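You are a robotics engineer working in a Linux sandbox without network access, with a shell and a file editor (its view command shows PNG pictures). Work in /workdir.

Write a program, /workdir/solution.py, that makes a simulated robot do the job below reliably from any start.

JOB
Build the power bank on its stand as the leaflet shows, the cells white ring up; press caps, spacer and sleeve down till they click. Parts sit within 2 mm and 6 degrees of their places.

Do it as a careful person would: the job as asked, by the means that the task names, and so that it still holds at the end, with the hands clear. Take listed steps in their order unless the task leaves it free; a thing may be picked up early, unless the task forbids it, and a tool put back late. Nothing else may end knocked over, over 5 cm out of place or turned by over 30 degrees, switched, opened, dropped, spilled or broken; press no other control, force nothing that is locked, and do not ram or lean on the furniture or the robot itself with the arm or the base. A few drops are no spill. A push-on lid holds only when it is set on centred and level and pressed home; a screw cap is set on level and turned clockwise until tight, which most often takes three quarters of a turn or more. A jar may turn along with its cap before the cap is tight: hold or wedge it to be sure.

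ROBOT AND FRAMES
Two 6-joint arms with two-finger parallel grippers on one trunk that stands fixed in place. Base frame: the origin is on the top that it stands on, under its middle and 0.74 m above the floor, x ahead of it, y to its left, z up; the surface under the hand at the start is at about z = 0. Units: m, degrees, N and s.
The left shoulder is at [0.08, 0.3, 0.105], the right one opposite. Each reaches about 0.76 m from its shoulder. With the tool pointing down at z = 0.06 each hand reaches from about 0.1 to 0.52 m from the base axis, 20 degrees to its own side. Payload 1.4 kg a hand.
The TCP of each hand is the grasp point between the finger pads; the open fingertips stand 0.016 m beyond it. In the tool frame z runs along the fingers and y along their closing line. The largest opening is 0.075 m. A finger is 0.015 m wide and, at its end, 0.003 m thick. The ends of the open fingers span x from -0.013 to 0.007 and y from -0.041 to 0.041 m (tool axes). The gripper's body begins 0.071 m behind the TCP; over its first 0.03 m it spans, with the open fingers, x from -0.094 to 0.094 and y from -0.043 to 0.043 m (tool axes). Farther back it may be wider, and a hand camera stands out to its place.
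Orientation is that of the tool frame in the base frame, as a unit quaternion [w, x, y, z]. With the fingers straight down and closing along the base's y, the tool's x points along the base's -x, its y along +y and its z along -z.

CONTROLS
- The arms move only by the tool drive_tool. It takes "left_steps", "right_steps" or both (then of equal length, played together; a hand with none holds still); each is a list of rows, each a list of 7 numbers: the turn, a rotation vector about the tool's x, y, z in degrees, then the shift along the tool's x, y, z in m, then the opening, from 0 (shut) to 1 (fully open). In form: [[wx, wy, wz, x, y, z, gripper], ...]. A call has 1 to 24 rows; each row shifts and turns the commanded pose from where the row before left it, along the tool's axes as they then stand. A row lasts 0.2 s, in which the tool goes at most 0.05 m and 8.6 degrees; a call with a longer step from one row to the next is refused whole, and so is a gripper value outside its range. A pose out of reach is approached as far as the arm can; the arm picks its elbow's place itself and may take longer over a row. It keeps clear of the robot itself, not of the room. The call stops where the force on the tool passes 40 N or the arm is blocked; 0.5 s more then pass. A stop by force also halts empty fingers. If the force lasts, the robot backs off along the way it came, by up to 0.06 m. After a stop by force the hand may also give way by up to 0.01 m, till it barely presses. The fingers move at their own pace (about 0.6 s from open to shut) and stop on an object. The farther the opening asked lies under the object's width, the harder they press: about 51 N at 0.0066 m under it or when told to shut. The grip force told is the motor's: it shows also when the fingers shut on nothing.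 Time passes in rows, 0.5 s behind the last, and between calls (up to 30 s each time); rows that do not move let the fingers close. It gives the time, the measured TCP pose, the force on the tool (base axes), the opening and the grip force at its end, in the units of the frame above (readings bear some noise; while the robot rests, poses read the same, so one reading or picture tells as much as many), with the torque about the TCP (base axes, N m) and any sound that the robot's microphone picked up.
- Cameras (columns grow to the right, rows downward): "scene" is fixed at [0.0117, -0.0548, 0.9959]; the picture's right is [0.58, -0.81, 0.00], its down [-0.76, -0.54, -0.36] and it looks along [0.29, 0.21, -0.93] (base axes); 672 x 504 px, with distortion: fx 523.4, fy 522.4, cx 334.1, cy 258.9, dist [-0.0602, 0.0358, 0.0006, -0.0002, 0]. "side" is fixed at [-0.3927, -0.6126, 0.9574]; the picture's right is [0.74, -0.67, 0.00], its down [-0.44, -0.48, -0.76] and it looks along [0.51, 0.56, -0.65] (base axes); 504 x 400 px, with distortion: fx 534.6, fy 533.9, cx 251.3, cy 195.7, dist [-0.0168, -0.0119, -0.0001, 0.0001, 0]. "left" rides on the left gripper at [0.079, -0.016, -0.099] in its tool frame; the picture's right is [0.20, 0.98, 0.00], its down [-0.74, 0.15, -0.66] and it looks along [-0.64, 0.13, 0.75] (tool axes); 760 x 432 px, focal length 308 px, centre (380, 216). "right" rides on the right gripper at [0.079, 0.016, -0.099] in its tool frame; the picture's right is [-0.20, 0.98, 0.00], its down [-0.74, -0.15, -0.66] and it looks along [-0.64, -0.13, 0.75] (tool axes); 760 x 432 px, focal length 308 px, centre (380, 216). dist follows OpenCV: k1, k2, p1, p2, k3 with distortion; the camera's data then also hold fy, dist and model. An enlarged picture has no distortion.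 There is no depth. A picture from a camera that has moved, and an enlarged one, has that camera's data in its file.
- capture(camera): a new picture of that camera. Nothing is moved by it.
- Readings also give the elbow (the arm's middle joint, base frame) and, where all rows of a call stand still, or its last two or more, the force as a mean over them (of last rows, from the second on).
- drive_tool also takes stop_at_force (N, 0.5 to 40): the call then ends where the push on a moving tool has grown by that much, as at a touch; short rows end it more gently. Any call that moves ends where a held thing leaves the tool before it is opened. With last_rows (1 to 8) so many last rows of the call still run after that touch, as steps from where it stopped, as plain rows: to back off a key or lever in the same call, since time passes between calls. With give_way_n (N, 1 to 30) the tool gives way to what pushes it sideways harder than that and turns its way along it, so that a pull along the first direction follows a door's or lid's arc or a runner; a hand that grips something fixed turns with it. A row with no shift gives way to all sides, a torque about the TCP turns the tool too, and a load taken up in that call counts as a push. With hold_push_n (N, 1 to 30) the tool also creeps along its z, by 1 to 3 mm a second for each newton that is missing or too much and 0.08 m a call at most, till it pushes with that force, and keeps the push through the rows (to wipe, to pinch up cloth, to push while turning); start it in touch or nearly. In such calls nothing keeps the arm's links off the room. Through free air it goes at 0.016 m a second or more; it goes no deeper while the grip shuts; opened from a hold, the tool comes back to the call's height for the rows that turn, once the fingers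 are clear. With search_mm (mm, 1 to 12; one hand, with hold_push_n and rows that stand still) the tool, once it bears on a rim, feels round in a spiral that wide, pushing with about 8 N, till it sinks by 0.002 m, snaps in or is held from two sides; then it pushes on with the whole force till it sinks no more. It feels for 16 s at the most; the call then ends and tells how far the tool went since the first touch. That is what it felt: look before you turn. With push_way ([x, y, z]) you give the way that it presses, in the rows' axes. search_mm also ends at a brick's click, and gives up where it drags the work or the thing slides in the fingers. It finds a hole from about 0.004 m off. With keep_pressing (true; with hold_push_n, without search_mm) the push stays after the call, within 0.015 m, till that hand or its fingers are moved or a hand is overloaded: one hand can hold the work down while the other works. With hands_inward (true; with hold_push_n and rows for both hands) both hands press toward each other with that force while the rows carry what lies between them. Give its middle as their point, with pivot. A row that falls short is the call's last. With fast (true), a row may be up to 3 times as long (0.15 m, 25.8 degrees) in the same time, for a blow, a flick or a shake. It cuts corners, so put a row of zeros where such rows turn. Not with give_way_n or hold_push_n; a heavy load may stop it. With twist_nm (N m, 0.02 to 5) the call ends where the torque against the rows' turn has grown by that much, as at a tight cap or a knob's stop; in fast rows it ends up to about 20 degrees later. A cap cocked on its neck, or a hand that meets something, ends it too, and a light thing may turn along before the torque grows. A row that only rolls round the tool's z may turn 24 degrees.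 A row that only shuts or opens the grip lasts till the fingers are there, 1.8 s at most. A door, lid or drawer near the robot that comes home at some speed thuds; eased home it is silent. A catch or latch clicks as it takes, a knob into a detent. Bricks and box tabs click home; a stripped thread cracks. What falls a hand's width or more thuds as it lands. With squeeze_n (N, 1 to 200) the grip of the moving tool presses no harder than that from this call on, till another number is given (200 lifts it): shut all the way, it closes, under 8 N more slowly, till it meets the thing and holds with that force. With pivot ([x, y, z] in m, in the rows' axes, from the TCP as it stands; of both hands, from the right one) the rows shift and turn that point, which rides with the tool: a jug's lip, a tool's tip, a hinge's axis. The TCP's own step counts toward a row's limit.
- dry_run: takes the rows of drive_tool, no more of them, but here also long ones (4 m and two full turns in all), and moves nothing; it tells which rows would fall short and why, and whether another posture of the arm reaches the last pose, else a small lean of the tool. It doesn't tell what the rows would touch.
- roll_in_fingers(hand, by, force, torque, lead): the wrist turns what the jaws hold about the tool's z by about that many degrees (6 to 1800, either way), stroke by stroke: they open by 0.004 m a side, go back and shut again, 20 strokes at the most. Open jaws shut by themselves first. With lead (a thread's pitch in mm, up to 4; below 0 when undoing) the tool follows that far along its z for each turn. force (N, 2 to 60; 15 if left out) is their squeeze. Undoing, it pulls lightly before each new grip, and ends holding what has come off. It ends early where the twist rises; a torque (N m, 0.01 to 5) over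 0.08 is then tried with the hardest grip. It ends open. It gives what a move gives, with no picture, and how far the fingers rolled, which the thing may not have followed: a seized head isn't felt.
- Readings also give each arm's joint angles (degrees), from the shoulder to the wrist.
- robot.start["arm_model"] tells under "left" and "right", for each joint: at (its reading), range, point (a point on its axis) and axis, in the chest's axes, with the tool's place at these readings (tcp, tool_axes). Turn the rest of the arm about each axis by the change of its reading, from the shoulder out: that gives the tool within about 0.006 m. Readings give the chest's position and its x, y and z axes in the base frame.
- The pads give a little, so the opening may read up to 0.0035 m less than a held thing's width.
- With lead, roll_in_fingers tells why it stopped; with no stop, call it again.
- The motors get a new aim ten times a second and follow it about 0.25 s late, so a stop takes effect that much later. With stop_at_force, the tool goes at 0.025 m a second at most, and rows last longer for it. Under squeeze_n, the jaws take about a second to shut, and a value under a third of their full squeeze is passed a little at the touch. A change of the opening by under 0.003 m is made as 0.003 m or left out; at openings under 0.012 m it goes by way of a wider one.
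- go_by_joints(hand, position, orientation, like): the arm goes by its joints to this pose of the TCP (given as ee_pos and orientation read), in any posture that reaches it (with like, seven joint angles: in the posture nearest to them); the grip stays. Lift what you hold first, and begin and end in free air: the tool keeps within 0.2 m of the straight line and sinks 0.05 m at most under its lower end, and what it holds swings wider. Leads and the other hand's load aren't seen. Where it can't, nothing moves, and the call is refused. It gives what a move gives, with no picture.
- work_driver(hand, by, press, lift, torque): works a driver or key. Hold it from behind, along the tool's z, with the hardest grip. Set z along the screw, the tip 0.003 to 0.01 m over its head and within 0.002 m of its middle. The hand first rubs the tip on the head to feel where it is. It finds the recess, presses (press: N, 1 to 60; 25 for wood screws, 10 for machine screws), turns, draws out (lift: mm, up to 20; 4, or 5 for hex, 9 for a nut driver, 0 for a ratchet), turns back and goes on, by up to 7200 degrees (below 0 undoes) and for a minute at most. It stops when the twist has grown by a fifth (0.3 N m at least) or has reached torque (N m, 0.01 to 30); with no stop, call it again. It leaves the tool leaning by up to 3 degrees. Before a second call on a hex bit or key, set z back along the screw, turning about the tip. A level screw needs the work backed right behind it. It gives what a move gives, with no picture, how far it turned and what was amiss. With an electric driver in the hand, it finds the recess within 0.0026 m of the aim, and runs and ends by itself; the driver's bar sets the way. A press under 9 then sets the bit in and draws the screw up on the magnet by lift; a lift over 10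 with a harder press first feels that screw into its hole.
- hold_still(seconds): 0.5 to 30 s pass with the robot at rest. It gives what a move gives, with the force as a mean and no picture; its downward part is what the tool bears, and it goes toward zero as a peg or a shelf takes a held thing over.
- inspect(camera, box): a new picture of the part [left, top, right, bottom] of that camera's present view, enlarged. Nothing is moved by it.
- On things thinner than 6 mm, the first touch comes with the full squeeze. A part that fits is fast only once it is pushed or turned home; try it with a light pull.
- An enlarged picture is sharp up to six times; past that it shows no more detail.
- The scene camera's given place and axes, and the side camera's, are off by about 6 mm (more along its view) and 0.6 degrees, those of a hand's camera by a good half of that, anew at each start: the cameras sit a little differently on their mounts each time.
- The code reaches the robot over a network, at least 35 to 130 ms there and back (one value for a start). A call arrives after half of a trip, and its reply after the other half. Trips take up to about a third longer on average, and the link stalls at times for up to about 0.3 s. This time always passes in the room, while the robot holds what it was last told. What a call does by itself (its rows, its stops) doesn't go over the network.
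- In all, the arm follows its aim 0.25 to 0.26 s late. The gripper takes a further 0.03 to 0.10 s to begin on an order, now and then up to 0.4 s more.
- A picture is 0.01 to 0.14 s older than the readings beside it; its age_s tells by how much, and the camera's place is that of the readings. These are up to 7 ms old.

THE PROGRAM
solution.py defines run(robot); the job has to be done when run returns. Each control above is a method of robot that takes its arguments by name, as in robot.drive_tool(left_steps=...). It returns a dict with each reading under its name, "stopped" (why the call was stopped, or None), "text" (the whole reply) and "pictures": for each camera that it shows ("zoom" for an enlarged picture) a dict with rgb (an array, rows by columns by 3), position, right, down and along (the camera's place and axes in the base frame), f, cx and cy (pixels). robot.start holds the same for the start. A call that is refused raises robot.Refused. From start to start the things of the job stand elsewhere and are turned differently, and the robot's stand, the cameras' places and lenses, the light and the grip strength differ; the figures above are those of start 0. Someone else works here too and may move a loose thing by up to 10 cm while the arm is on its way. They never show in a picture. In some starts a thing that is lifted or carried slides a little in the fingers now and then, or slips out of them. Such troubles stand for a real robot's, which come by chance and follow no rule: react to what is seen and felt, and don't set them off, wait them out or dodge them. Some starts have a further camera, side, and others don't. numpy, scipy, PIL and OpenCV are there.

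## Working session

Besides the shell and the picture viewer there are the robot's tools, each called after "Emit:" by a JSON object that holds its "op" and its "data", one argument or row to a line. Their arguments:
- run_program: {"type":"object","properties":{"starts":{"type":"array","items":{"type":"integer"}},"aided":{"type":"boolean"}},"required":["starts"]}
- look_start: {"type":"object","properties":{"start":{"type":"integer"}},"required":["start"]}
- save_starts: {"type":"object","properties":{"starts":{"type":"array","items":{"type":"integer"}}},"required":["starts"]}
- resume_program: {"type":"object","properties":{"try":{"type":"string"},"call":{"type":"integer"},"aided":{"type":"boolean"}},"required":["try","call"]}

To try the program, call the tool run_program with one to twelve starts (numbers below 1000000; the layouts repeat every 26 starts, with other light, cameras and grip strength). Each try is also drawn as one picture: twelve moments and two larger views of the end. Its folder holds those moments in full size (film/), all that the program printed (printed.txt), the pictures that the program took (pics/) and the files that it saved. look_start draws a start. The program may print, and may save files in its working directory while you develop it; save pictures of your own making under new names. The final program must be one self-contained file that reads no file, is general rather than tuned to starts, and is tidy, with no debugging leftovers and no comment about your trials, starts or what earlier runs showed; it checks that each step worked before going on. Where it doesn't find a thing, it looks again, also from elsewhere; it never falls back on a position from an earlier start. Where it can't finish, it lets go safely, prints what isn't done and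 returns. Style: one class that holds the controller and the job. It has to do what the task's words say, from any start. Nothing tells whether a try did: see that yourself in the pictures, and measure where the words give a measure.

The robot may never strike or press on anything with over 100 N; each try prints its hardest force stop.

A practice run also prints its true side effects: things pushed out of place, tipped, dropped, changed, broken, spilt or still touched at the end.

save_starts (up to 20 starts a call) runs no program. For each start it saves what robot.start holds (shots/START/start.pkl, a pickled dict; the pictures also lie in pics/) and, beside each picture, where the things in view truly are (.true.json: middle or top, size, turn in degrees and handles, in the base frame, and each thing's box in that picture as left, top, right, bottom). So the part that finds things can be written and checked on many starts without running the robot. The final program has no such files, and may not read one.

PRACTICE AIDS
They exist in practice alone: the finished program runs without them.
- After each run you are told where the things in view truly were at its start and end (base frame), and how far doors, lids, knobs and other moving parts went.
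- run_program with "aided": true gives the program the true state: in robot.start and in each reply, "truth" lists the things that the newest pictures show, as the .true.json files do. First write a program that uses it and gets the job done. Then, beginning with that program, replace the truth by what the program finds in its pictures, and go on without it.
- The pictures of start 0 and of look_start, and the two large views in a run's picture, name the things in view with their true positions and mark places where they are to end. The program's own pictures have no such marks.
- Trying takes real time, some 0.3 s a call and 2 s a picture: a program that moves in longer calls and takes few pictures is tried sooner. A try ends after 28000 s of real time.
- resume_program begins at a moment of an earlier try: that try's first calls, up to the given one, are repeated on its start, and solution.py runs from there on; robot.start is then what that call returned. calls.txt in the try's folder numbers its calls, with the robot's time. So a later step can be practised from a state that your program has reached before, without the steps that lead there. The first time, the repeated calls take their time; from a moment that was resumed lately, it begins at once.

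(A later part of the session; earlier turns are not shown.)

```bash
cd /workdir; cat src/d_vision.py src/e_room.py src/f_job.py
```

```text
# ---------------------------------------------------------------- pictures

TABLE_COLOUR = np.array([85.0, 125.0, 104.0], np.float32)


def table_gain(rgb):
    """Gains that bring the green table top to its usual colour; None where it doesn't show."""
    r, g, b = (pixels := rgb[::4, ::4].reshape(-1, 3).astype(np.float32)).T
    table = pixels[(g > 1.3 * r) & (g > 1.06 * b) & (b > 1.05 * r) & (g < 2.6 * r) & (g > 40) & (g < 250)]
    if len(table) < 0.04 * len(pixels):
        return None
    lit = table[table[:, 1] >= np.median(table[:, 1])]
    return TABLE_COLOUR / np.median(lit, axis=0)


def camera_pose(picture):
    axes = np.c_[picture['right'], picture['down'], picture['along']]
    return frame(Rotation.from_matrix(axes).as_matrix(), picture['position'])


def pixels(view, points):
    """Where points in the camera's axes lie in the view."""
    return points[..., :2] / np.maximum(points[..., 2:], 1e-3) * view.f + view.centre


def rays(view, where):
    where = (np.asarray(where, float) - view.centre) / view.f
    return np.concatenate([where, np.ones_like(where[..., :1])], -1)


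def inside(view, where, border=0):
    height, width = view.image.shape[:2]
    return np.all((where >= border) & (where <= [width - 1 - border, height - 1 - border]), -1)


def sample(image, where):
    where = np.asarray(where, np.float32)
    return cv2.remap(image, where[..., 0], where[..., 1], cv2.INTER_LINEAR, borderMode=cv2.BORDER_REPLICATE)


def shrunk(view, factor):
    if factor <= 1:
        return view
    image = cv2.resize(view.image, None, fx=1 / factor, fy=1 / factor, interpolation=cv2.INTER_AREA)
    return Record(image=image, f=view.f / factor, centre=(view.centre + 0.5) / factor - 0.5)


def cropped(view, where, margin):
    low = np.maximum(where.min(0) - margin, 0).astype(int)
    high = (where.max(0) + margin).astype(int)
    return Record(image=view.image[low[1]:high[1], low[0]:high[0]], f=view.f, centre=view.centre - low)


def outline(view, X, shape, step, blockers=()):
    """Points on the edges that the shape shows from pose X in the camera's axes, about a step of pixels
    apart, with their outward normals in the picture, their colour weights and the share that is in sight.
    Blockers are (pose in the camera's axes, model, margin)."""
    eye = inv(X)[:3, 3]
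    lines = [(points, weights, k, True) for k, (points, weights) in enumerate(shape.bodies) if weights]
    lines += [(points, weights, 0, False) for points, weights in shape.loops if eye[2] > points[0, 2]]
    found = []
    for points, weights, owner, hull in lines:
        seen = apply(X, points)
        where = pixels(view, seen)
        a = cv2.convexHull(where.astype(np.float32), returnPoints=False)[:, 0] if hull else np.arange(len(points))
        b = np.roll(a, -1)
        along = where[b] - where[a]
        length = np.linalg.norm(along, axis=1) + 1e-9
        count = int(np.clip(length.sum() / step, 10, 400))
        run = (np.arange(count) + 0.5) * length.sum() / count
        k = np.searchsorted(np.cumsum(length), run)
        t = 1 + (run - np.cumsum(length)[k]) / length[k]
        t = (t * seen[a[k], 2] / (t * seen[a[k], 2] + (1 - t) * seen[b[k], 2]))[:, None]
        sense = np.sign(np.sum(where[a, 0] * where[b, 1] - where[a, 1] * where[b, 0]))
        found.append(np.c_[points[a[k]] * (1 - t) + points[b[k]] * t, sense * unit(along[k])[:, ::-1] * [1, -1],
                           np.tile(weights, (count, 1)), np.full(count, owner)])
    found = np.vstack(found)
    points, owner = found[:, :3], found[:, 8]
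    shown = np.ones(len(points), bool)
    for k, bounds in enumerate(shape.bounds):
        shown &= (owner == k) | ~hidden(eye, points + unit(eye - points) * MM, bounds, 0.15 * MM)
    seen = apply(X, points)
    clear = shown & inside(view, pixels(view, seen), 4) & (seen[:, 2] > 0.02)
    for Y, other, margin in blockers:
        ends = apply(inv(Y), seen - unit(seen) * (2.5 * margin + 0.5 * MM))
        for bounds in other.bounds:
            clear &= ~hidden(inv(Y)[:3, 3], ends, bounds, margin)
    found = found[clear]
    return found[:, :3], found[:, 3:5], found[:, 5:8], clear.sum() / max(shown.sum(), 1)


def edge_offsets(view, where, normals, weights, reach):
    """How far along each normal the best edge of the wanted colour lies, and whether there is one."""
    steps = np.arange(-reach - 3, reach + 4)
    line = where[:, None] + steps[None, :, None] * normals[:, None]
    aside = 1.5 * (normals[:, ::-1] * [-1, 1])[:, None]
    profile = np.einsum('ijk,ik->ij', sum(sample(view.image, line + k * aside) for k in (-1, 0, 1)) / 3, weights)
    fall = (profile[:, :-4] + 2 * profile[:, 1:-3] - 2 * profile[:, 3:-1] - profile[:, 4:]) / 6
    steps = steps[3:-3]
    peak = (fall[:, 1:-1] >= fall[:, :-2]) & (fall[:, 1:-1] >= fall[:, 2:])
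    score = np.where(peak, fall[:, 1:-1] * np.exp(-0.5 * (steps / (0.8 * reach)) ** 2), -1)
    i, j = np.arange(len(where)), score.argmax(1)
    before, best, after = fall[i, j], fall[i, j + 1], fall[i, j + 2]
    fine = np.clip(0.5 * (before - after) / np.minimum(before - 2 * best + after, -1e-6), -0.5, 0.5)
    return steps[j] + fine, (score[i, j] > 0) & (best > 3)


def pixel_rates(view, X, points, normals):
    """How far edge points move along their normals in the picture as the pose is nudged."""
    seen = apply(X, points)
    g = np.c_[normals, -np.sum(normals * seen[:, :2], 1) / seen[:, 2]] * view.f / seen[:, 2:] @ X[:3, :3]
    return np.c_[g, np.cross(points, g)]


def rough_pose(view, X, shape, prior, blockers):
    """The best match of the outline among poses that the prior allows, and the step of that search in pixels."""
    middle = (shape.low + shape.high) / 2
    rates = pixel_rates(view, X, np.tile(middle, (2, 1)), np.eye(2))
    scatter = rates @ prior @ rates.T
    reach = min(3 * np.sqrt(np.linalg.eigvalsh(scatter)[-1]) + 3, 300)
    factor = max(1.0, reach / 18)
    small = shrunk(view, factor)
    smooth = cv2.GaussianBlur(small.image, (0, 0), 0.9)
    slopes = [cv2.Sobel(smooth, -1, 1, 0) / -8, cv2.Sobel(smooth, -1, 0, 1) / -8]
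    span = np.arange(-round(reach / factor), round(reach / factor) + 1)
    moves = np.stack(np.meshgrid(span, span), -1).reshape(-1, 2)
    unlikely = 0.02 * np.sum(moves @ np.linalg.inv(scatter / factor ** 2 + np.eye(2)) * moves, 1)
    toward = unit(X[:3, :3].T @ apply(X, middle))
    radius = (shape.high - shape.low)[:2].max() / 2 * small.f / X[2, 3]

    def tries(sigma):
        count = min(int(2.5 * sigma * radius / 2 + 0.5), 5)
        return np.linspace(-2.5 * sigma, 2.5 * sigma, 2 * count + 1) if count else [0.0]

    best = (-np.inf, X, moves[0] * 0)
    for yaw, scale in itertools.product(tries(np.sqrt(prior[5, 5])),
                                        tries(np.sqrt(toward @ prior[:3, :3] @ toward) / X[2, 3])):
        Y = nudge(X, np.r_[toward * scale * X[2, 3], 0, 0, yaw])
        points, normals, weights, _ = outline(small, Y, shape, max(2, radius / 9), blockers)
        if len(points) < 6:
            continue
        where = pixels(small, apply(Y, points))[:, None] + moves
        score = np.zeros(len(moves))
        for w in np.unique(weights, axis=0):
            these = np.all(weights == w, 1)
            fall = sum(sample(slope @ w.astype(np.float32), where[these]) * normals[these, k, None]
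                       for k, slope in enumerate(slopes))
            score += np.clip(fall, -3, 6).sum(0)
        score = score / len(points) - unlikely
        if score.max() > best[0]:
            best = (score.max(), Y, moves[score.argmax()])
    _, Y, move = best
    ray = unit(apply(Y, middle))
    swing = frame(rot(np.cross(ray, unit(rays(small, pixels(small, ray) + move)))))
    d = offset(X, Y) + prior @ rates.T @ np.linalg.solve(scatter + 1e-3 * np.eye(2), move * factor)
    Z = nudge(X, d)
    Z[:3, 3] += unit(apply(swing @ Y, middle)) * np.linalg.norm(apply(Z, middle)) - apply(Z, middle)
    return Z, factor


def fit_pose(view, X, shape, prior, blockers=()):
    """Fits the shape's edges to the view, starting from the expected pose X with its covariance.
    Gives the pose, the information that the picture holds about it, its pull against the expectation,
    the matched share of the edges in sight, and the share that is in sight; None where next to nothing is."""
    points, normals, _, _ = outline(view, X, shape, 12, blockers)
    if len(points) < 5:
        return None
    rates = pixel_rates(view, X, points, normals)
    reach = 2.5 * np.sqrt(np.sum(rates @ prior * rates, 1).mean())
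    view = cropped(view, pixels(view, apply(X, shape.corners)), 3 * reach + 20)
    Y = X
    if reach > 9:
        Y, factor = rough_pose(view, X, shape, prior, blockers)
        reach = 4 * factor
    stiffness = np.linalg.inv(prior)
    for reach in (max(reach, 4), max(reach / 1.5, 4), max(reach / 2.5, 3), max(reach / 4, 3), 3):
        level = shrunk(view, reach / 7)
        reach = int(round(min(reach, 7)))
        points, normals, weights, share = outline(level, Y, shape, 4, blockers)
        if len(points) < 8:
            return None
        where = pixels(level, apply(Y, points))
        offsets, good = edge_offsets(level, where, normals, weights, reach)
        goal = where + offsets[:, None] * normals
        for _ in range(3):
            miss = np.sum((goal - pixels(level, apply(Y, points))) * normals, 1)
            rates = pixel_rates(level, Y, points, normals)
            w = good / (1 + (miss / (0.35 * reach)) ** 2) ** 2 * min(1.0, 60 / len(points))
            information = rates.T @ (rates * w[:, None])
            Y = nudge(Y, np.linalg.solve(information + stiffness, rates.T @ (w * miss) + stiffness @ offset(Y, X)))
    close = max(1.2, 0.3 * MM * view.f / Y[2, 3])
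    return Record(pose=Y, information=information, pull=stiffness @ offset(X, Y),
                  match=np.mean(good & (np.abs(miss) < close)), share=share, count=len(points))


def mosaic(whole, tiles, zoom):
    """One undistorted view from enlarged pictures of the same camera, evened out in brightness."""
    height, width = np.multiply(whole['rgb'].shape[:2], zoom)
    view = Record(image=np.zeros((height, width, 3), np.float32), f=whole['f'] * zoom,
                  centre=np.array([whole['cx'], whole['cy']]) * zoom - 0.5)
    gain = table_gain(whole['rgb'])
    gain = np.ones(3) if gain is None else gain
    for tile in tiles:
        k = view.f / tile['f']
        move = np.c_[np.eye(2) * k, view.centre - k * (np.array([tile['cx'], tile['cy']]) - 0.5)]
        rgb = tile['rgb'].astype(np.float32)
        same = cv2.warpAffine(whole['rgb'], np.c_[np.eye(2) * zoom / k, (0.5 * (zoom - 1) - move[:, 2]) / k],
                              rgb.shape[1::-1], borderMode=cv2.BORDER_REPLICATE)
        rgb *= (gain * np.median((same[::6, ::6] + 1.0) / (rgb[::6, ::6] + 1.0))).astype(np.float32)
        cv2.warpAffine(rgb, move, (int(width), int(height)), view.image, borderMode=cv2.BORDER_TRANSPARENT)
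    return view


# ---------------------------------------------------------------- finding things

# Ranges of log(red / green), log(blue / green) and brightness.
COLOURS = {
    'table': ((-0.56, -0.24), (-0.3, -0.09), (35, 255)),
    'card': ((0.03, 0.24), (-0.33, -0.1), (45, 230)),
    'stand': ((-0.17, -0.035), (0.02, 0.16), (50, 170)),
    'foot cap': ((-0.2, 0.2), (-0.25, 0.2), (0, 62)),
    'plate': ((0.26, 0.65), (-0.55, -0.17), (60, 400)),
    'spacer': ((-0.1, 0.09), (-0.14, 0.02), (105, 400)),
    'cell': ((0.05, 0.8), (0.35, 1.3), (35, 400)),
    'bridge': ((0.8, 2.5), (-0.45, 0.25), (55, 400)),
    'board': ((-1.3, -0.45), (-0.7, -0.31), (35, 200)),
    'sleeve': ((-1.6, -0.25), (0.17, 1.0), (25, 400)),
    'top cap': ((-0.07, 0.05), (-0.045, 0.06), (100, 400)),
    'dust cap': ((0.42, 1.0), (-1.6, -0.65), (70, 400)),
}
BENCH = np.array([[-0.1, -0.62], [0.64, 0.82]])


def coloured(view, *names):
    """Mask of the pixels that have one of the named colours."""
    if not hasattr(view, 'tints'):
        r, g, b = cv2.split(cv2.GaussianBlur(view.image, (0, 0), 0.8) + 1)
        view.tints = cv2.merge([np.log(r / g), np.log(b / g), np.maximum(np.maximum(r, g), b)])
    return np.any([cv2.inRange(view.tints, *np.transpose(COLOURS[name])) for name in names], 0)


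def lookup(view, mask, points):
    """The mask's value at points given in the camera's axes; 0 outside the view."""
    scale = view.f / np.maximum(points[..., 2], 1e-3)
    u, v = (np.rint(points[..., k] * scale + view.centre[k]).astype(int) for k in (0, 1))
    within = (u >= 0) & (v >= 0) & (u < mask.shape[1]) & (v < mask.shape[0]) & (points[..., 2] > 0.02)
    return within & mask[v * within, u * within]


def lying(shape):
    """The pose of a thing that lies on its side, about its middle; a cell keeps its y level."""
    over = turn(EY, np.pi / 2) if shape is MODELS['cell'] else turn(EX, np.pi / 2)
    return shift(z=shape.high[1]) @ over @ shift(z=-shape.high[2] / 2)


def likely_places(view, eye, kind, rest, count):
    """Poses at which the thing's colour fills its outline and the bench shows round it, best first."""
    to_camera = inv(eye)
    corners = apply(rest, MODELS[kind].corners)
    low, high = corners.min(0), corners.max(0)
    size = (high - low)[:2] / 2
    heights = (0.8 * high[2], 0.45 * high[2]) if high[2] > 0.04 else (high[2],)
    scale = view.f / max(eye[2, 3], 0.1)
    kernel = cv2.getStructuringElement(cv2.MORPH_ELLIPSE, (2 * int(scale * min(0.013, size.min() * 1.15)) + 1,) * 2)
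    ground, tinted = coloured(view, 'table', 'card'), coloured(view, kind)
    if kind == 'cell':  # from above, little but its white top shows
        own = (cv2.dilate(tinted.astype(np.uint8), kernel) > 0) & ~ground
    else:
        speck = np.ones((1, 1) if kind == 'spacer' else (2, 2), np.uint8)
        own = cv2.morphologyEx(cv2.morphologyEx(tinted.astype(np.uint8), cv2.MORPH_OPEN, speck), cv2.MORPH_CLOSE, kernel) > 0
    way = rays(view, np.argwhere(own[::2, ::2])[:, ::-1] * 2) @ eye[:3, :3].T
    way = way[way[:, 2] < -0.1]
    pitch = np.clip(size.min() / 3, 3 * MM, 7 * MM)
    spots = np.rint((eye[:2, 3] + way[:, :2] * (heights[0] - eye[2, 3]) / way[:, 2:]) / pitch)
    spots = np.unique(spots @ [1, 1j]) * pitch
    spots = np.c_[spots.real, spots.imag, np.zeros(len(spots))]
    spots = spots[np.all((spots[:, :2] > BENCH[0]) & (spots[:, :2] < BENCH[1]), 1)]
    square = np.stack(np.meshgrid(np.linspace(-0.85, 0.85, 6), np.linspace(-0.7, 0.7, 3)), -1).reshape(-1, 2)
    border = np.array([(x, y) for x in np.linspace(-1, 1, 5) for y in (-1, 0, 1) if max(abs(x), abs(y)) == 1])
    within = np.vstack([np.c_[square * size, np.full(len(square), z)] for z in heights])
    around = [np.c_[border * (size + 7 * MM), np.full(len(border), z)] for z in (low[2], high[2])]
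    yaws = np.arange(0, np.pi, 10 * DEG) if size.max() > 1.2 * size.min() else np.zeros(1)
    scores = np.zeros((len(spots), len(yaws)))
    middles = apply(to_camera, spots)[:, None].astype(np.float32)
    for k, yaw in enumerate(yaws):
        R = to_camera[:3, :3] @ rot(EZ * yaw)
        clear = np.any([lookup(view, ground, middles + ring @ R.T) for ring in around], 0).mean(1)
        some = clear > 0.3
        spill = np.all([lookup(view, tinted, middles[some] + ring @ R.T) for ring in around], 0).mean(1)
        scores[some, k] = (lookup(view, own, middles[some] + within @ R.T).mean(1) - spill) * (0.3 + 0.7 * clear[some])
    places = []
    while len(places) < count and scores.size and scores.max() > 0.3:
        i, k = np.unravel_index(scores.argmax(), scores.shape)
        places.append(flat(*spots[i], yaws[k]) @ rest)
        scores[np.linalg.norm(spots - spots[i], axis=1) < max(size.max(), 0.017)] = 0
    return places


# ---------------------------------------------------------------- the room

GRID = 6 * MM
LEVELS = np.arange(0, 0.34, 0.01)
COLUMNS = np.stack(np.meshgrid(*(np.arange(a, b, GRID) for a, b in BENCH.T), indexing='ij'), -1)
FEET = np.dstack([COLUMNS, np.zeros(COLUMNS.shape[:2])])
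FIXTURES = [(shift(), 0.05, 0.03), (shift(), 0.025, 1.0)] + [(frame(p=base), 0.08, 0.145) for base in BASES.values()]
ROUGH_HAND = np.array([(0, 0, -10, 45, 0), (-15, 0, -60, 55, 0), (-65, 0, -60, 55, 0), (65, 0, -95, 35, 0),
                       (-44, 0, -125, 35, 0), (-44, 0, -185, 42, 0)]) * MM
HAND_CORNERS = np.array([(x, y, z) for x, w, z in ((97, 25, -88), (-95, 45, -45), (7, 45, -55), (-80, 20, -200))
                         for y in (-w, w)]) * MM


def free_heights(view, eye, ground):
    """For each column of the bench, the lowest level through which the view sees bare ground."""
    to_camera = inv(eye)
    feet = apply(to_camera, FEET).astype(np.float32)
    heights = np.full(COLUMNS.shape[:2], np.inf)
    for z in LEVELS[LEVELS < eye[2, 3] - 0.03][::-1]:
        heights[lookup(view, ground, feet + (z * to_camera[:3, 2]).astype(np.float32))] = z
    return heights


def distance_field(heights):
    """Distances to whatever stands on the bench. What no view looks through is taken to lean back
    like the leaflets; a row in which no table shows is a wall."""
    heights = heights.copy()
    x, y = COLUMNS[..., 0], COLUMNS[..., 1]
    bare = heights == 0
    far_edge = np.where(bare, x, -np.inf).max(0)
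    behind = np.maximum(x - np.maximum(grey_opening(far_edge, 25), 0.42), 0)
    heights = np.minimum(heights, np.maximum(0.03 + 2.2 * behind, np.where(x < 0.4, 0.06, 0.13 * (x < far_edge))))
    heights[(x < 0) | (np.min([np.hypot(*(COLUMNS - X[:2, 3]).T).T for X, _, _ in FIXTURES], 0) < 0.1)] = 0
    heights[y > y[:, bare.sum(0) > 10].max() + GRID] = np.inf
    across = np.stack([cv2.distanceTransform((heights <= z).astype(np.uint8), cv2.DIST_L2, 5) for z in LEVELS], -1)
    across = np.minimum(across, 100) * GRID
    return np.stack([np.hypot(across, np.maximum(z - LEVELS - 0.005, 0)).min(-1) for z in LEVELS], -1) - np.maximum(
        heights[..., None].clip(0, 1) - LEVELS, 0) / 3


def room_distance(field, points):
    where = np.concatenate([(points[..., :2] - BENCH[0]) / GRID, points[..., 2:] / LEVELS[1]], -1)
    return map_coordinates(field, np.moveaxis(where, -1, 0), order=1, mode='nearest')


def prism_distance(X, half, height, points):
    """Signed distance of points from an upright prism with round ends that stands at pose X."""
    p = apply(inv(X), points)
    radius = min(half[1], 0.013) if half[0] > half[1] else half[1]
    a, b = np.abs(p[..., 0]) - half[0] + radius, np.abs(p[..., 1]) - half[1] + radius
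    side = np.hypot(np.maximum(a, 0), np.maximum(b, 0)) + np.minimum(np.maximum(a, b), 0) - radius
    up = np.abs(p[..., 2] - height / 2) - height / 2
    return np.hypot(np.maximum(side, 0), np.maximum(up, 0)) + np.minimum(np.maximum(side, up), 0)


def hand_balls(width):
    """Balls (x, y, z, radius, room to spare) that cover the gripper, in the tool's axes."""
    finger = [(x, y, z, r, spare) for xs, y, z, r, spare in (
        ((-3, 4), 1.4, 14.5, 1.5, 0), ((-11, -3, 5), 2, 6, 2, 0), ((-18, -7, 4), 3, -3, 3, 0),
        ((-29, -14, 1), 6, -16, 6, 1), ((-45, -24, -3), 11, -32, 11, 3), ((-80, -45, -8), 14, -50, 14, 4)) for x in xs]
    finger = np.array(finger) * MM + [0, width / 2, 0, 0, 0]
    body = [(x, y, -64, 18, 5) for x in (-77, -44, -11) for y in (-27, 0, 27)]
    body += [(79, -12, -99, 20, 5), (79, 12, -99, 20, 5), (50, 0, -90, 16, 5), (20, 0, -85, 16, 5),
             (-44, 0, -100, 30, 6), (-44, 0, -135, 30, 6), (-44, 0, -166, 36, 8), (-44, 0, -200, 36, 8)]
    return np.vstack([finger, finger * [1, -1, 1, 1, 1], np.array(body) * MM])


def load_balls(X, shape):
    """Balls on the surface of a held thing."""
    counts = np.ceil((shape.high - shape.low) / 0.028).astype(int) + 1
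    r = 2 * MM
    points = list(itertools.product(*(np.linspace(a + r, b - r, n) for a, b, n in zip(shape.low, shape.high, counts))))
    return np.c_[apply(X, points), np.full(len(points), r), np.zeros(len(points))]


def arm_balls(base, q, carried):
    """Centres, radii and wanted spare room of the balls on the arm and of those that its tool carries."""
    X, joints = chain(base, q)
    mix = np.array([[0.45, 0.55, 0, 0], [0, 1, 0, 0], [0, 0.75, 0.25, 0], [0, 0.5, 0.5, 0], [0, 0.25, 0.75, 0], [0, 0, 1, 0]])
    centres = carried[:, :3] @ np.swapaxes(X[..., :3, :3], -1, -2) + X[..., None, :3, 3]
    return (np.concatenate([centres, mix @ joints], -2), np.r_[carried[:, 3], 0.04, 0.05, 0.04, 0.04, 0.04, 0.045],
            np.r_[carried[:, 4], np.full(len(mix), 0.01)])


# ---------------------------------------------------------------- the job

DOWN = turn(EY, np.pi)
FLIPS = np.array([np.eye(4), turn(EZ, np.pi)])
TIP = 16 * MM


def part(kind, seats, lead, sink, width, tips, squeeze, guides, press=None, rest=0.0, bite=0.0, leans=range(-30, 41, 10)):
    """A part's data, lengths in mm. Seats: x and z on the stand. Lead: how high over its seat it first meets
    its place. Sink: how far it then goes in by the shoulder alone. Width, tips: where it is held; the tool leans along its length, about a point a bite behind
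    the fingertips. Guides: the parts that show its place. Press: 'held', or the height and the gap at which
    the fingertips press it home. Rest: the height at which it waits."""
    grips = [shift(z=(z + max(bite, 4 * abs(np.sin(lean * DEG)))) * MM) @ turn(EY, -lean * DEG) @ DOWN @ shift(z=bite * MM - TIP)
             for z in tips for lean in leans]
    return Record(kind=kind, seats=[shift(x * MM, 0, z * MM) for x, z in seats], lead=lead * MM, sink=sink * MM, width=width * MM,
                  grips=np.array(grips), squeeze=squeeze, guides=guides, press=press, rest=rest * MM,
                  thin=MODELS[kind].high[2] < 0.02)


PARTS = {p.kind: p for p in (
    part('stand', [], 0, 0, 80, [], 0, ()),
    part('foot cap', [(0, 14)], 4.5, 1.5, 29.4, [2.6], 20, ('stand',), (5, 0), rest=13),
    part('plate', [(0, 19)], 7.5, 1, 21.4, [-0.6], 15, ('stand',), rest=13),
    part('spacer', [(0, 21)], 6, 4, 22, [10], 30, ('stand',), 'held'),
    part('cell', [(x, 22) for x in ROW], 21, 6, 18.4, [50], 25, ('spacer', 'stand', 'cell'), bite=6, leans=range(-100, 101, 10)),
    part('bridge', [(0, 79.5)], 7.5, 6, 25.4, [3.5], 25, ('spacer', 'stand', 'cell'), rest=2.5),
    part('board', [(0, 89.8)], 4.7, 2, 18.5, [-1], 15, ('bridge', 'stand'), rest=13),
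    part('sleeve', [(0, 19)], 71, 6, 29.4, [60, 46, 32], 30, ('bridge', 'stand', 'board'), 'held'),
    part('top cap', [(0, 101.5)], 4, 2.5, 29.4, [3.5], 20, ('sleeve', 'stand'), (7, 14)),
    part('dust cap', [(x, 103.5) for x in PORTS], 5, 3, 12, [5], 15, ('top cap', 'sleeve'), (9, 0)))}
SEARCH_ORDER = ['stand', 'plate', 'sleeve', 'top cap', 'bridge', 'board', 'spacer', 'foot cap', 'dust cap'] + [
    'dust cap'] + ['cell'] * 5

SIGNS = {'left': np.array([-1, 1, 1, 1, 1, -1]), 'right': np.array([1, 1, 1, 1, -1, 1])}
FRICTION = np.array([0.4, 1.0, 0.75, 0.55, 0.45, 0.35]) * DEG
SCATTER = np.array([0.1, 0.2, 0.27, 0.15, 0.08, 0.13]) * DEG
BACK = np.array([1.3, 1.5, 1.8, 1.5, 1.3, 1.5]) * DEG
PLAY = 0.1 * DEG
SLIP = spread(4, 0.1, 4, 0.6, 7, 0.1)
STEP, STEP_TURN = 0.045, 8 * DEG


def symmetries(kind, X):
    """The turns about its own axis after which a thing at pose X looks the same and can be gripped."""
    return np.array([turn(EZ, a * DEG) for a in range(0, 360, 15)]) if kind == 'cell' and X[2, 2] > 0.7 else FLIPS


def depth_of(X, shape, grip):
    """How far the fingertips reach down beside a thing at pose X."""
    return apply(X, shape.corners)[:, 2].max() - apply(X @ grip, EZ * TIP)[2] + 5 * MM * np.sin(tilt_of(X @ grip @ DOWN))


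def lever(shape):
    """How far from its middle a part's fit is felt."""
    return min(1.8 * (shape.high[0] - shape.high[1]), 0.048)


def sideways(miss, shape):
    """How far a miss puts the worse end of a part aside."""
    return np.hypot(miss[0], abs(miss[1]) + lever(shape) * abs(miss[5]))


def excess(amount, scale):
    return (np.maximum(amount, 0) / scale) ** 2


def eased(count):
    return (1 - np.cos(np.arange(1, count + 1) * np.pi / count)) / 2


def best_turns(rates, miss):
    """The joint turns, the shoulder's left out, that promise the least miss when their own scatter is counted."""
    options = []
    for chosen in itertools.product((0, 1), (0,), (0, 1), (0, 1), (0, 1), (0, 1)):
        A = rates * chosen
        turns = -np.linalg.solve(A.T @ A + 20 * np.eye(6), A.T @ miss)
        if any(chosen):
            options.append((np.sum((miss + A @ turns) ** 2) + 0.4 * np.sum((A * SCATTER) ** 2), turns * chosen))
    return min(options, key=lambda option: option[0])[1]


def level_spread(X, *sigma):
    """A spread along the base's axes, carried into those of the pose X."""
    A = adjoint(frame(X[:3, :3].T))
    return A @ spread(*sigma) @ A.T
```

```bash
cd /workdir; cat src/g_class.py
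```

```text
class PowerBankBuilder:
    """Keeps one Kalman estimate of the arms' errors, the cameras and the parts, and builds by it."""

    def __init__(self, robot):
        self.robot, self.reading = robot, robot.start
        self.cov, self.nodes = np.zeros((0, 0)), []
        self.hands = [self.new_hand(name) for name in BASES]
        self.scene = self.new_camera('scene', None, spread(7, 7, 12, 0.7, 0.7, 0.7))
        self.things = [self.new_node(kind, None, None, np.eye(6), shape=MODELS[kind], part=PARTS[kind], seat=None)
                       for kind in SEARCH_ORDER]
        self.stand = self.things[0]
        self.stand.seat = np.eye(4)
        self.heights = np.full(COLUMNS.shape[:2], np.inf)
        self.field, self.clicks = None, 0

    # ------------------------------------------------------------ the estimate

    def new_node(self, kind, parent, pose, cov, **more):
        node = Record(kind=kind, parent=parent, pose=pose, slot=slice(len(self.cov), len(self.cov) + len(cov)), **more)
        self.cov = block_diag(self.cov, cov)
        self.nodes.append(node)
        return node

    def new_hand(self, name):
        """A hand's errors are a lasting offset and a passing play for each joint."""
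        hand = self.new_node('hand', None, None, np.diag(np.repeat([2 * DEG, PLAY], 6) ** 2), name=name,
                             base=BASES[name], error=np.zeros((2, 6)), read=self.joints(name),
                             sag=np.zeros(6), friction=FRICTION, lag_cov=np.tile(np.diag([0.5 * DEG, 0.15 * DEG]) ** 2, (6, 1, 1)), opening=0.075, held=None)
        hand.aim = hand.read
        hand.camera = self.new_camera(name, hand, spread(4, 4, 4, 0.4, 0.4, 0.4))
        return hand

    def new_camera(self, name, parent, cov):
        picture = self.robot.start['pictures'][name]
        gain = table_gain(picture['rgb'])
        return self.new_node('camera', parent, inv(self.pose(parent)) @ camera_pose(picture), cov, name=name,
                             gain=np.ones(3) if gain is None else gain, f=picture['f'],
                             centre=np.array([picture['cx'], picture['cy']]), size=np.array(picture['rgb'].shape[1::-1]))

    def pose(self, node):
        if node is None:
            return np.eye(4)
        if node.kind == 'hand':
            return forward(node.base, node.read + node.error.sum(0))
        return self.pose(node.parent) @ node.pose

    def rates(self, node):
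        """How a node moves, in its own axes, with each error of the estimate."""
        if node is None:
            return np.zeros((6, len(self.cov)))
        rates = self.rates(node.parent)
        if node.kind == 'hand':
            rates[:, node.slot] = np.tile(jacobian(node.base, node.read + node.error.sum(0)), 2)
        else:
            rates = adjoint(inv(node.pose)) @ rates
            rates[:, node.slot] += np.eye(6)
        return rates

    def relative(self, a, b):
        """The pose of b in the axes of a, and its rates."""
        Z = inv(self.pose(a)) @ self.pose(b)
        return Z, self.rates(b) - adjoint(inv(Z)) @ self.rates(a)

    def uncertainty(self, a, b):
        H = self.relative(a, b)[1]
        return H @ self.cov @ H.T

    def update(self, H, information, pull):
        PH = self.cov @ H.T
        gain = PH @ np.linalg.inv(np.eye(len(H)) + information @ H @ PH)
        self.cov = self.cov - gain @ information @ PH.T
        self.cov = (self.cov + self.cov.T) / 2
        change = gain @ pull
        for node in self.nodes:
            if node.kind == 'hand':
                node.error = node.error + change[node.slot].reshape(2, 6)
            elif node.pose is not None:
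                node.pose = nudge(node.pose, change[node.slot])

    def expect(self, a, b, X, *sigma):
        """Takes it as measured that b has the pose X in the axes of a."""
        Z, H = self.relative(a, b)
        information = np.linalg.inv(spread(*sigma))
        self.update(H, information, information @ offset(Z, X))

    def restart(self, node, parent, pose, cov):
        node.parent, node.pose = parent, pose
        self.cov[node.slot], self.cov[:, node.slot] = 0, 0
        self.cov[node.slot, node.slot] = cov

    def redefine(self, node, parent, pose, H):
        T = np.eye(len(self.cov))
        T[node.slot] = H
        node.parent, node.pose, self.cov = parent, pose, T @ self.cov @ T.T

    def attach(self, node, parent):
        self.redefine(node, parent, *self.relative(parent, node))

    def loosen(self, node, cov):
        self.cov[node.slot, node.slot] += cov

    def found(self, *kinds):
        return [t for t in self.things if t.pose is not None and (not kinds or t.kind in kinds)]

    def built(self, *kinds):
        return [t for t in self.found(*kinds) if t.seat is not None]

    # ------------------------------------------------------------ seeing

    def photograph(self, hand, things=()):
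        """A view from the hand: all of it, or enlarged to the given things."""
        camera = hand.camera
        low, high = np.zeros(2), camera.size
        if things:
            where = np.vstack([pixels(camera, apply(self.relative(camera, t)[0], t.shape.corners)) for t in things])
            where = np.clip(where, 0, camera.size)
            half = camera.size / 2 * np.clip(np.max((np.ptp(where, axis=0) + 40) / camera.size), 0.25, 1)
            middle = np.clip((where.min(0) + where.max(0)) / 2, half, camera.size - half)
            low, high = middle - half, middle + half
        picture = self.robot.inspect(camera=hand.name, box=np.r_[low, high].tolist())['pictures']['zoom']
        gain = table_gain(picture['rgb'])
        camera.gain = camera.gain if gain is None else gain
        return Record(image=picture['rgb'] * camera.gain.astype(np.float32), f=picture['f'], camera=camera,
                      centre=np.array([picture['cx'], picture['cy']]) - 0.5,
                      fingers=[(inv(camera.pose), jaws(self.width(hand)), 1.0 * MM)])

    def overview(self):
        """A sharp view from the scene camera."""
        whole = self.robot.capture(camera='scene')['pictures']['scene']
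        tile = self.scene.size / 3
        boxes = [np.clip(np.r_[tile * at - 3, tile * np.add(at, 1) + 3], 0, np.tile(self.scene.size, 2))
                 for at in itertools.product(range(3), repeat=2)]
        view = mosaic(whole, [self.robot.inspect(camera='scene', box=b.tolist())['pictures']['zoom'] for b in boxes], 3)
        view.camera, view.fingers = self.scene, []
        self.loosen(self.scene, spread(0.5, 0.5, 0.5, 0.03, 0.03, 0.03))
        return view

    def kept(self, view):
        """Ties a hand's view to the place where it was taken, so that it still serves after the hand has moved."""
        node = self.new_node('camera', view.camera, np.eye(4), np.zeros((6, 6)))
        self.attach(node, None)
        view.camera = node
        return view

    def blockers(self, view, thing, Z):
        """The fingers and the things that may stand before the given one in the view."""
        def extent(X, shape):
            middle = apply(X, (shape.low + shape.high) / 2)
            return unit(middle), np.arcsin(min(np.linalg.norm(shape.high - shape.low) / 2 / np.linalg.norm(middle), 1))

        way, size = extent(Z, thing.shape)
        blockers, to_camera = list(view.fingers), inv(self.pose(view.camera))
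        for other in self.found():
            Y = to_camera @ self.pose(other)
            other_way, other_size = extent(Y, other.shape)
            open_to_view = other is thing or other is self.stand or (other.kind, thing.kind) == ('foot cap', 'plate')
            if not open_to_view and way @ other_way > np.cos(size + other_size):
                blockers.append((Y, other.shape, 0.5 * MM))
        return blockers

    def absorb(self, view, thing, fit):
        Z, H = self.relative(view.camera, thing)
        slop = spread(0.1, 0.1, 0.15, 0.3, 0.3, 100) if thing.kind == 'cell' else spread(0.1, 0.1, 0.15, 0.2, 0.1, 0.1)
        soften = np.linalg.inv((5 if thing is self.stand else 1) * np.eye(6) + fit.information @ slop)
        self.update(H, soften @ fit.information, soften @ (fit.information @ offset(Z, fit.pose) + fit.pull))

    def observe(self, view, thing, least=0.6, moved=np.zeros((6, 6))):
        """Corrects the estimate by how the thing, which may have moved, shows in the view; tells whether it does."""
        Z, H = self.relative(view.camera, thing)
        if not np.any(inside(view, pixels(view, apply(Z, thing.shape.corners)))):
            return False
        prior = 1.5 * (H @ self.cov @ H.T + moved) + spread(0.4, 0.4, 0.4, 0.3, 0.3, 0.3)
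        fit = fit_pose(view, Z, thing.shape, prior, self.blockers(view, thing, Z))
        good = fit is not None and fit.match >= least and (fit.share >= 0.15 or fit.count >= 25 and fit.match > 0.8)
        self.note('observe', view, thing, Z, fit, good)
        if good:
            self.loosen(thing, moved)
            self.absorb(view, thing, fit)
        return good

    def study_fingers(self, hand):
        """Finds where the camera sits on the hand, from the fingertips in its view."""
        tips = Record(kind='fingers', parent=hand, pose=np.eye(4), shape=jaws(self.width(hand)))
        for _ in range(2):
            view = self.photograph(hand) if _ == 0 else self.photograph_tips(hand)
            Z, H = self.relative(hand.camera, hand)
            fit = fit_pose(view, Z, tips.shape, 1.5 * H @ self.cov @ H.T + spread(0.3, 0.3, 0.3, 0.1, 0.1, 0.1))
            self.note('fingers', view, tips, Z, fit, fit is not None and fit.match > 0.85)
            if fit is not None and fit.match > 0.85:
                self.absorb(view, hand, fit)

    def photograph_tips(self, hand):
        shape = model(jaws(self.width(hand)).bodies[:2])
        tips = self.new_node('tips', hand, np.eye(4), np.zeros((6, 6)), shape=shape)
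        return self.photograph(hand, [tips])

    def candidates(self, view, kind, count):
        """Fits of a kind of thing at the places where its colour shows, each with a score."""
        eye, shape = self.pose(view.camera), MODELS[kind]
        coarse = view.coarse = getattr(view, 'coarse', None) or shrunk(view, view.f / 1050)
        rests = [shift(z=PARTS[kind].rest)] + ([lying(shape)] if kind == 'sleeve' else [])
        spin = 0.01 if kind == 'cell' else 5
        sigma = (5, 5, 7, 0.7, 0.7, spin) if view.camera is self.scene else (6, 6, 10, 2.5, 2.5, spin)
        found = []
        for X in (X for rest in rests for X in likely_places(coarse, eye, kind, rest, count + 3)):
            if self.taken(X, shape):
                continue
            fit = fit_pose(view, inv(eye) @ X, shape, level_spread(X, *sigma), view.fingers)
            if fit is not None:
                found.append(Record(view=view, fit=fit, place=X, score=fit.match * min(1, fit.share / 0.7)))
        return found

    def taken(self, X, shape):
        """Whether a known thing or the robot itself is where the shape would be."""
        middle = apply(X, (shape.low + shape.high) / 2)
        return (any(prism_distance(self.pose(t), t.shape.high, t.shape.high[2], middle) < 0.012 for t in self.found())
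                or any(prism_distance(Y, (r, r), height, middle) < -0.01 for Y, r, height in FIXTURES))

    def search(self, views):
        """Looks for the missing things in the views."""
        options = {}
        for thing in (t for t in self.things if t.pose is None):
            if thing.kind not in options:
                count = SEARCH_ORDER.count(thing.kind)
                options[thing.kind] = sorted((c for view in views for c in self.candidates(view, thing.kind, count)
                                              if c.score > 0.62), key=lambda c: c.score + 0.1 * (c.view.camera is self.scene))
            while options[thing.kind] and thing.pose is None:
                best = options[thing.kind].pop()
                eye = self.pose(best.view.camera)
                X = eye @ best.fit.pose
                way = X[:3, 3] - eye[:3, 3]
                rest = flat(*(eye[:3, 3] + way * (best.place[2, 3] - eye[2, 3]) / way[2]),
                            yaw_of(X) - yaw_of(best.place)) @ frame(best.place[:3, :3])
                if not self.taken(rest, thing.shape):
                    sigma = (40, 40, 2.5 if thing.kind == 'bridge' else 0.4, 0.3, 0.3, 0.01 if thing.kind == 'cell' else 10)
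                    self.restart(thing, None, rest, level_spread(rest, *sigma))
                    self.absorb(best.view, thing, best.fit)
                    self.note('adopt', best.view, thing, best.fit.pose, best.fit, True)
                    for view in views:
                        if view is not best.view:
                            self.observe(view, thing, 0.7)

    def carve(self, view):
        """Notes as free whatever the view looks through on its way to the table or a known thing."""
        eye = self.pose(view.camera)
        coarse = getattr(view, 'coarse', None) or shrunk(view, view.f / 1050)
        ground = cv2.morphologyEx(coloured(coarse, 'table', 'card').astype(np.uint8), cv2.MORPH_OPEN, np.ones((3, 3), np.uint8))
        for thing in self.found():
            corners = apply(inv(eye) @ self.pose(thing), thing.shape.corners)
            if (view.camera is self.scene or thing.shape.high[2] < 0.02) and corners[:, 2].min() > 0.03:
                hull = cv2.convexHull(np.rint(pixels(coarse, corners)).astype(np.int32))
                cv2.fillConvexPoly(ground, hull, 1)
                cv2.polylines(ground, [hull], True, 1, int(0.012 * coarse.f / corners[:, 2].mean()) + 1)
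        ground = cv2.morphologyEx(ground, cv2.MORPH_CLOSE, np.ones((7, 7), np.uint8))
        self.heights = np.minimum(self.heights, free_heights(coarse, eye, ground > 0))
        for thing in self.found():
            self.heights[prism_distance(self.pose(thing), thing.shape.high, 1, FEET + 0.03 * EZ) < 0.012] = 0
        self.field = None

    def survey(self):
        """Folds the arms and finds the parts and the free room."""
        views = []
        for hand in self.hands:
            bearing = hand.read[0]
            self.anchor(hand)
            self.move(hand, [self.stance(hand, bearing, 0.32, 10), self.stance(hand, bearing)])
            self.study_fingers(hand)
        for inward in (0, 45):
            for hand in self.hands:
                self.move(hand, [self.stance(hand, -np.sign(hand.base[1]) * inward * DEG)])
            views += [self.kept(self.photograph(hand)) for hand in self.hands] + [self.overview()]
        self.search(views)
        for view in views:
            self.carve(view)

    # ------------------------------------------------------------ moving

    def joints(self, name):
        angles = np.array(self.reading[name + '_joint angles'])[[0, 1, 3, 4, 5, 6]]
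        return (angles - [0, 0, 90, 0, 90, 0]) * SIGNS[name] * DEG

    def width(self, hand):
        return self.reading[hand.name + '_width']

    def take_reading(self, reading):
        """A joint that has turned has a new play, and its offset has changed a little."""
        self.reading = reading
        self.clicks += reading['text'].count('snap')
        for hand in self.hands:
            read = self.joints(hand.name)
            travel, hand.read = np.abs(read - hand.read), read
            stays = np.exp(-travel / (0.6 * DEG))
            keep = np.ones(len(self.cov))
            keep[hand.slot] = np.r_[np.ones(6), stays]
            self.cov *= np.outer(keep, keep)
            hand.error[1] *= stays
            drift = (0.15 * DEG) ** 2 * (travel + 0.5 * travel[1:4].sum())
            self.loosen(hand, np.diag(np.r_[drift, PLAY ** 2 * (1 - stays ** 2)]))

    def anchor(self, hand):
        """Makes the present pose the commanded one, from which all rows are counted."""
        aim = hand.read
        X = forward(hand.base, aim)
        self.take_reading(self.robot.go_by_joints(hand=hand.name, position=X[:3, 3].tolist(),
                                                  orientation=np.roll(Rotation.from_matrix(X[:3, :3]).as_quat(), 1).tolist(),
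                                                  like=list(self.reading[hand.name + '_joint angles'])))
        hand.aim = aim

    def send(self, hand, aims, **options):
        """Leads the arm's command through the given joint angles, a row for each."""
        rows, aim = [], hand.aim
        for goal in aims:
            for count in itertools.count(1):
                X = forward(hand.base, np.linspace(aim, goal, count + 1))
                steps = np.array([offset(A, B) for A, B in zip(X, X[1:])])
                if np.all(np.linalg.norm(steps.reshape(-1, 2, 3), axis=2) <= [STEP * 1.08, STEP_TURN * 1.05]):
                    break
            rows += [[*(d[3:] / DEG).tolist(), *d[:3].tolist(), hand.opening / 0.075] for d in steps]
            aim = goal
        for first in range(0, len(rows), 24):
            self.take_reading(self.robot.drive_tool(**{hand.name + '_steps': rows[first:first + 24]}, **options))
            if self.reading['stopped'] or 'out of reach' in self.reading['text']:
                hand.aim = hand.read
                raise RuntimeError(f'the {hand.name} arm was stopped: {self.reading["stopped"] or "out of reach"}')
        hand.aim = aim

    def follow(self, hand, goals, scatter=2.0, **options):
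        """Leads each joint through the goals, ahead of them by the angle that its friction takes. What is
        missed at the end corrects the tracked command and the friction, unless scatter is None (in touch)."""
        goals = np.array(goals)
        still = np.abs(goals - hand.read).max(0) < 0.06 * DEG
        aims, at, side, run, total = [], hand.read, np.zeros(6), np.zeros(6), 0
        for goal in goals:
            way = np.where(still | (np.abs(goal - at) < 1e-6), side, np.sign(goal - at))
            run, total = np.abs(goal - at) + run * (way == side), total + np.abs(goal - at).max()
            at, side = goal, way
            aims.append(np.clip(goal + hand.sag + hand.friction * side, *LIMITS))
        self.send(hand, aims, **options)
        hand.lag_cov += np.diag([0.2 * DEG, 0.12 * DEG]) ** 2 * total
        if scatter:
            rates = np.c_[np.ones(6), side] * (run > 0.8 * DEG)[:, None]
            PH = np.einsum('jab,jb->ja', hand.lag_cov, rates)
            gain = PH / (np.sum(PH * rates, 1) + (scatter * SCATTER) ** 2)[:, None]
            change = gain * np.clip(goals[-1] - hand.read, -2 * DEG, 2 * DEG)[:, None]
            hand.lag_cov -= gain[:, :, None] * PH[:, None]
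            hand.sag = hand.sag + change[:, 0]
            hand.friction = np.clip(hand.friction + change[:, 1], 0.3 * FRICTION, 2 * FRICTION)

    def move(self, hand, stops, pace=1.0, **options):
        """Turns the joints to each stop in turn, easing in and out."""
        goals = [hand.read]
        for stop in stops:
            X = forward(hand.base, np.linspace(goals[-1], stop, 5))
            length = np.linalg.norm(np.reshape([offset(A, B) for A, B in zip(X, X[1:])], (-1, 2, 3)), axis=2).sum(0)
            count = int(np.max(length / [STEP, STEP_TURN]) * 1.6 / pace) + 2
            goals += list(goals[-1] + np.outer(eased(count), stop - goals[-1]))
        self.follow(hand, goals[1:], **options)

    def glide(self, hand, X, speed=0.03, **options):
        """Takes the tool along a straight line to the pose X."""
        start = self.pose(hand)
        d = offset(start, X)
        count = int(max(np.linalg.norm(d[:3]), 0.15 * np.linalg.norm(d[3:])) / speed / 0.2) + 3
        self.follow(hand, [self.posture(hand, nudge(start, t * d)) for t in eased(count)], **options)

    def approach(self, hand, goal):
        """Brings the joints that are off the goal to it, slowly and always from the same side."""
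        back = BACK * (np.abs(goal - hand.read) > 1e-9)
        start = np.maximum(goal - back, LIMITS[0])
        self.follow(hand, [*(hand.read + np.outer(eased(3 + int(np.abs(start - hand.read).max() / (3 * DEG))), start - hand.read)),
                           *(goal + np.outer(np.linspace(1, 0, 10) ** 2, start - goal))], 1.0)

    def lower(self, hand, X, within):
        """Takes the tool straight down to the pose X, and mends its height with the shoulder."""
        self.glide(hand, X, 0.02)
        for _ in range(7):
            miss = offset(X, self.pose(hand))
            self.note('lowered', miss)
            high = self.pose(hand)[2, 3] - X[2, 3]
            if abs(miss[0]) > 3.5 * MM or abs(miss[1]) > 2.5 * MM:
                self.glide(hand, shift(z=0.008) @ X)
                self.glide(hand, X, 0.01)
            elif abs(high) > within:
                self.approach(hand, hand.read + np.eye(6)[1] * high / self.reach(hand))
            else:
                return

    def reach(self, hand):
        """The shoulder's lever."""
        return np.linalg.norm(self.pose(hand)[:2, 3] - hand.base[:2]) - SHOULDER[0]

    def grip(self, hand, opening, **options):
        hand.opening = float(np.clip(opening, 0, 0.075))
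        self.send(hand, [hand.aim], **options)

    def posture(self, hand, X):
        """The joint readings that bring the tool to the pose X, or as near to it as they can."""
        inward = unit((hand.base - X[:3, 3]) * [1, 1, 0] - EZ * max(X[2, 3] - 0.2, 0))
        for k in range(40):
            q = inverse(hand.base, frame(p=inward * 0.01 * k) @ X)
            if np.all(np.isfinite(q)):
                return np.clip(q - hand.error.sum(0), LIMITS[0] + DEG, LIMITS[1] - DEG)
        raise RuntimeError('a pose is out of reach')

    def stance(self, hand, bearing, radius=0.2, lean=3):
        """The folded arm, its hand over everything on the table."""
        return inverse(hand.base, flat(*hand.base, bearing) @ shift(radius, 0, 0.165) @ turn(EY, -lean * DEG) @ DOWN)

    def room(self):
        if self.field is None:
            self.field = distance_field(self.heights)
        return self.field

    def clearance(self, hand, q, near=(), width=None, other=True):
        """The room that the arm has to spare in each posture. The fingers and their load may touch the near things."""
        carried = hand_balls(max(hand.opening, self.width(hand)) if width is None else width)
        if hand.held:
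            carried = np.vstack([carried, load_balls(hand.held.pose, hand.held.shape)])
        centres, radii, spare = arm_balls(hand.base, np.nan_to_num(q) + hand.error.sum(0), carried)
        gaps = np.minimum(room_distance(self.room(), centres) + 0.005, centres[..., 2] + 0.01 * (radii < 0.004))
        for X, radius, height in FIXTURES:
            gaps = np.minimum(gaps, prism_distance(X, (radius, radius), height, centres))
        for thing in self.found():
            if thing is not hand.held:
                exempt = (radii < 0.015) * any(thing is t for t in near)
                gaps = np.minimum(gaps, prism_distance(self.pose(thing), thing.shape.high, thing.shape.high[2], centres) + exempt)
        if other:
            mate = self.mate(hand)
            for centre, radius, _ in zip(*arm_balls(mate.base, mate.read + mate.error.sum(0), ROUGH_HAND)):
                gaps = np.minimum(gaps, np.linalg.norm(centres - centre, axis=-1) - radius - 0.01)
        return (gaps - radii - spare).min(-1)

    def mate(self, hand):
        return self.hands[hand is self.hands[0]]

    def route(self, hand, goal):
        """Stops on a clear way to the goal: lifted and drawn in as far as the things on the way demand."""
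        def lifted(q):
            X = forward(hand.base, q + hand.error.sum(0))
            inward = unit((hand.base - X[:3, 3]) * [1, 1, 0])
            room = max(np.linalg.norm(X[:2, 3] - hand.base[:2]) - 0.2, -0.1)
            return [q] + [self.posture(hand, frame(p=EZ * up + inward * min(back, room)) @ X)
                          for up in (0.03, 0.06, 0.1, 0.15, 0.2) for back in (0, 0.06, 0.14, 0.3) if back < 2 * up]

        ends = np.array([hand.read, goal])
        tips, slim = forward(hand.base, ends)[:, :3, 3], np.minimum(self.clearance(hand, ends), 0.02)

        def spare(a, b):
            q = np.linspace(a, b, int(np.abs(b - a).max() / (4 * DEG)) + 3)
            away = np.linalg.norm(forward(hand.base, q)[:, None, :3, 3] - tips, axis=2)
            wanted = np.minimum(slim - 0.003 + 0.12 * away, 0.022).min(1)
            return min((self.clearance(hand, q) - wanted).min(), 0)

        def length(a, b):
            return np.abs((b - a) * [2, 3, 2, 1, 1, 0.7]).max() + 0.1 * (a is not b)

        starts, finishes = ([(q, spare(end, q) if k else 0) for k, q in enumerate(lifted(end))] for end in ends)
        ways = sorted(itertools.product(starts, finishes), key=lambda w: (
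            length(starts[0][0], w[0][0]) + length(w[0][0], w[1][0]) + length(w[1][0], finishes[0][0])))
        best, stops = -np.inf, None
        for (a, room_a), (b, room_b) in ways:
            if min(room_a, room_b) > best and (room := min(room_a, room_b, spare(a, b))) > best:
                best, stops = room, [a, b, goal]
            if best == 0:
                break
        self.note('route', hand, best, stops)
        return [q for q, before in zip(stops, [hand.read] + stops) if np.abs(q - before).max() > 1e-9], best

    def travel(self, hand, goal):
        stops, room = self.route(hand, goal)
        if room < -0.02:
            raise RuntimeError(f'the {hand.name} arm has no clear way')
        if stops:
            self.move(hand, stops, 0.8 if hand.held else 1.0)

    def park(self, hand):
        """Folds the arm and swings it outward as far as there is room."""
        stances = np.array([self.stance(hand, np.sign(hand.base[1]) * a * DEG) for a in (60, 45, 30, 15, 0)])
        room = np.minimum(self.clearance(hand, stances, other=False), 0.03)
        if np.abs(stances - hand.read).max(1).min() > 2 * DEG or np.abs(stances[room.argmax(), 0] - hand.read[0]) > 20 * DEG:
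            self.travel(hand, stances[room.argmax()])
```

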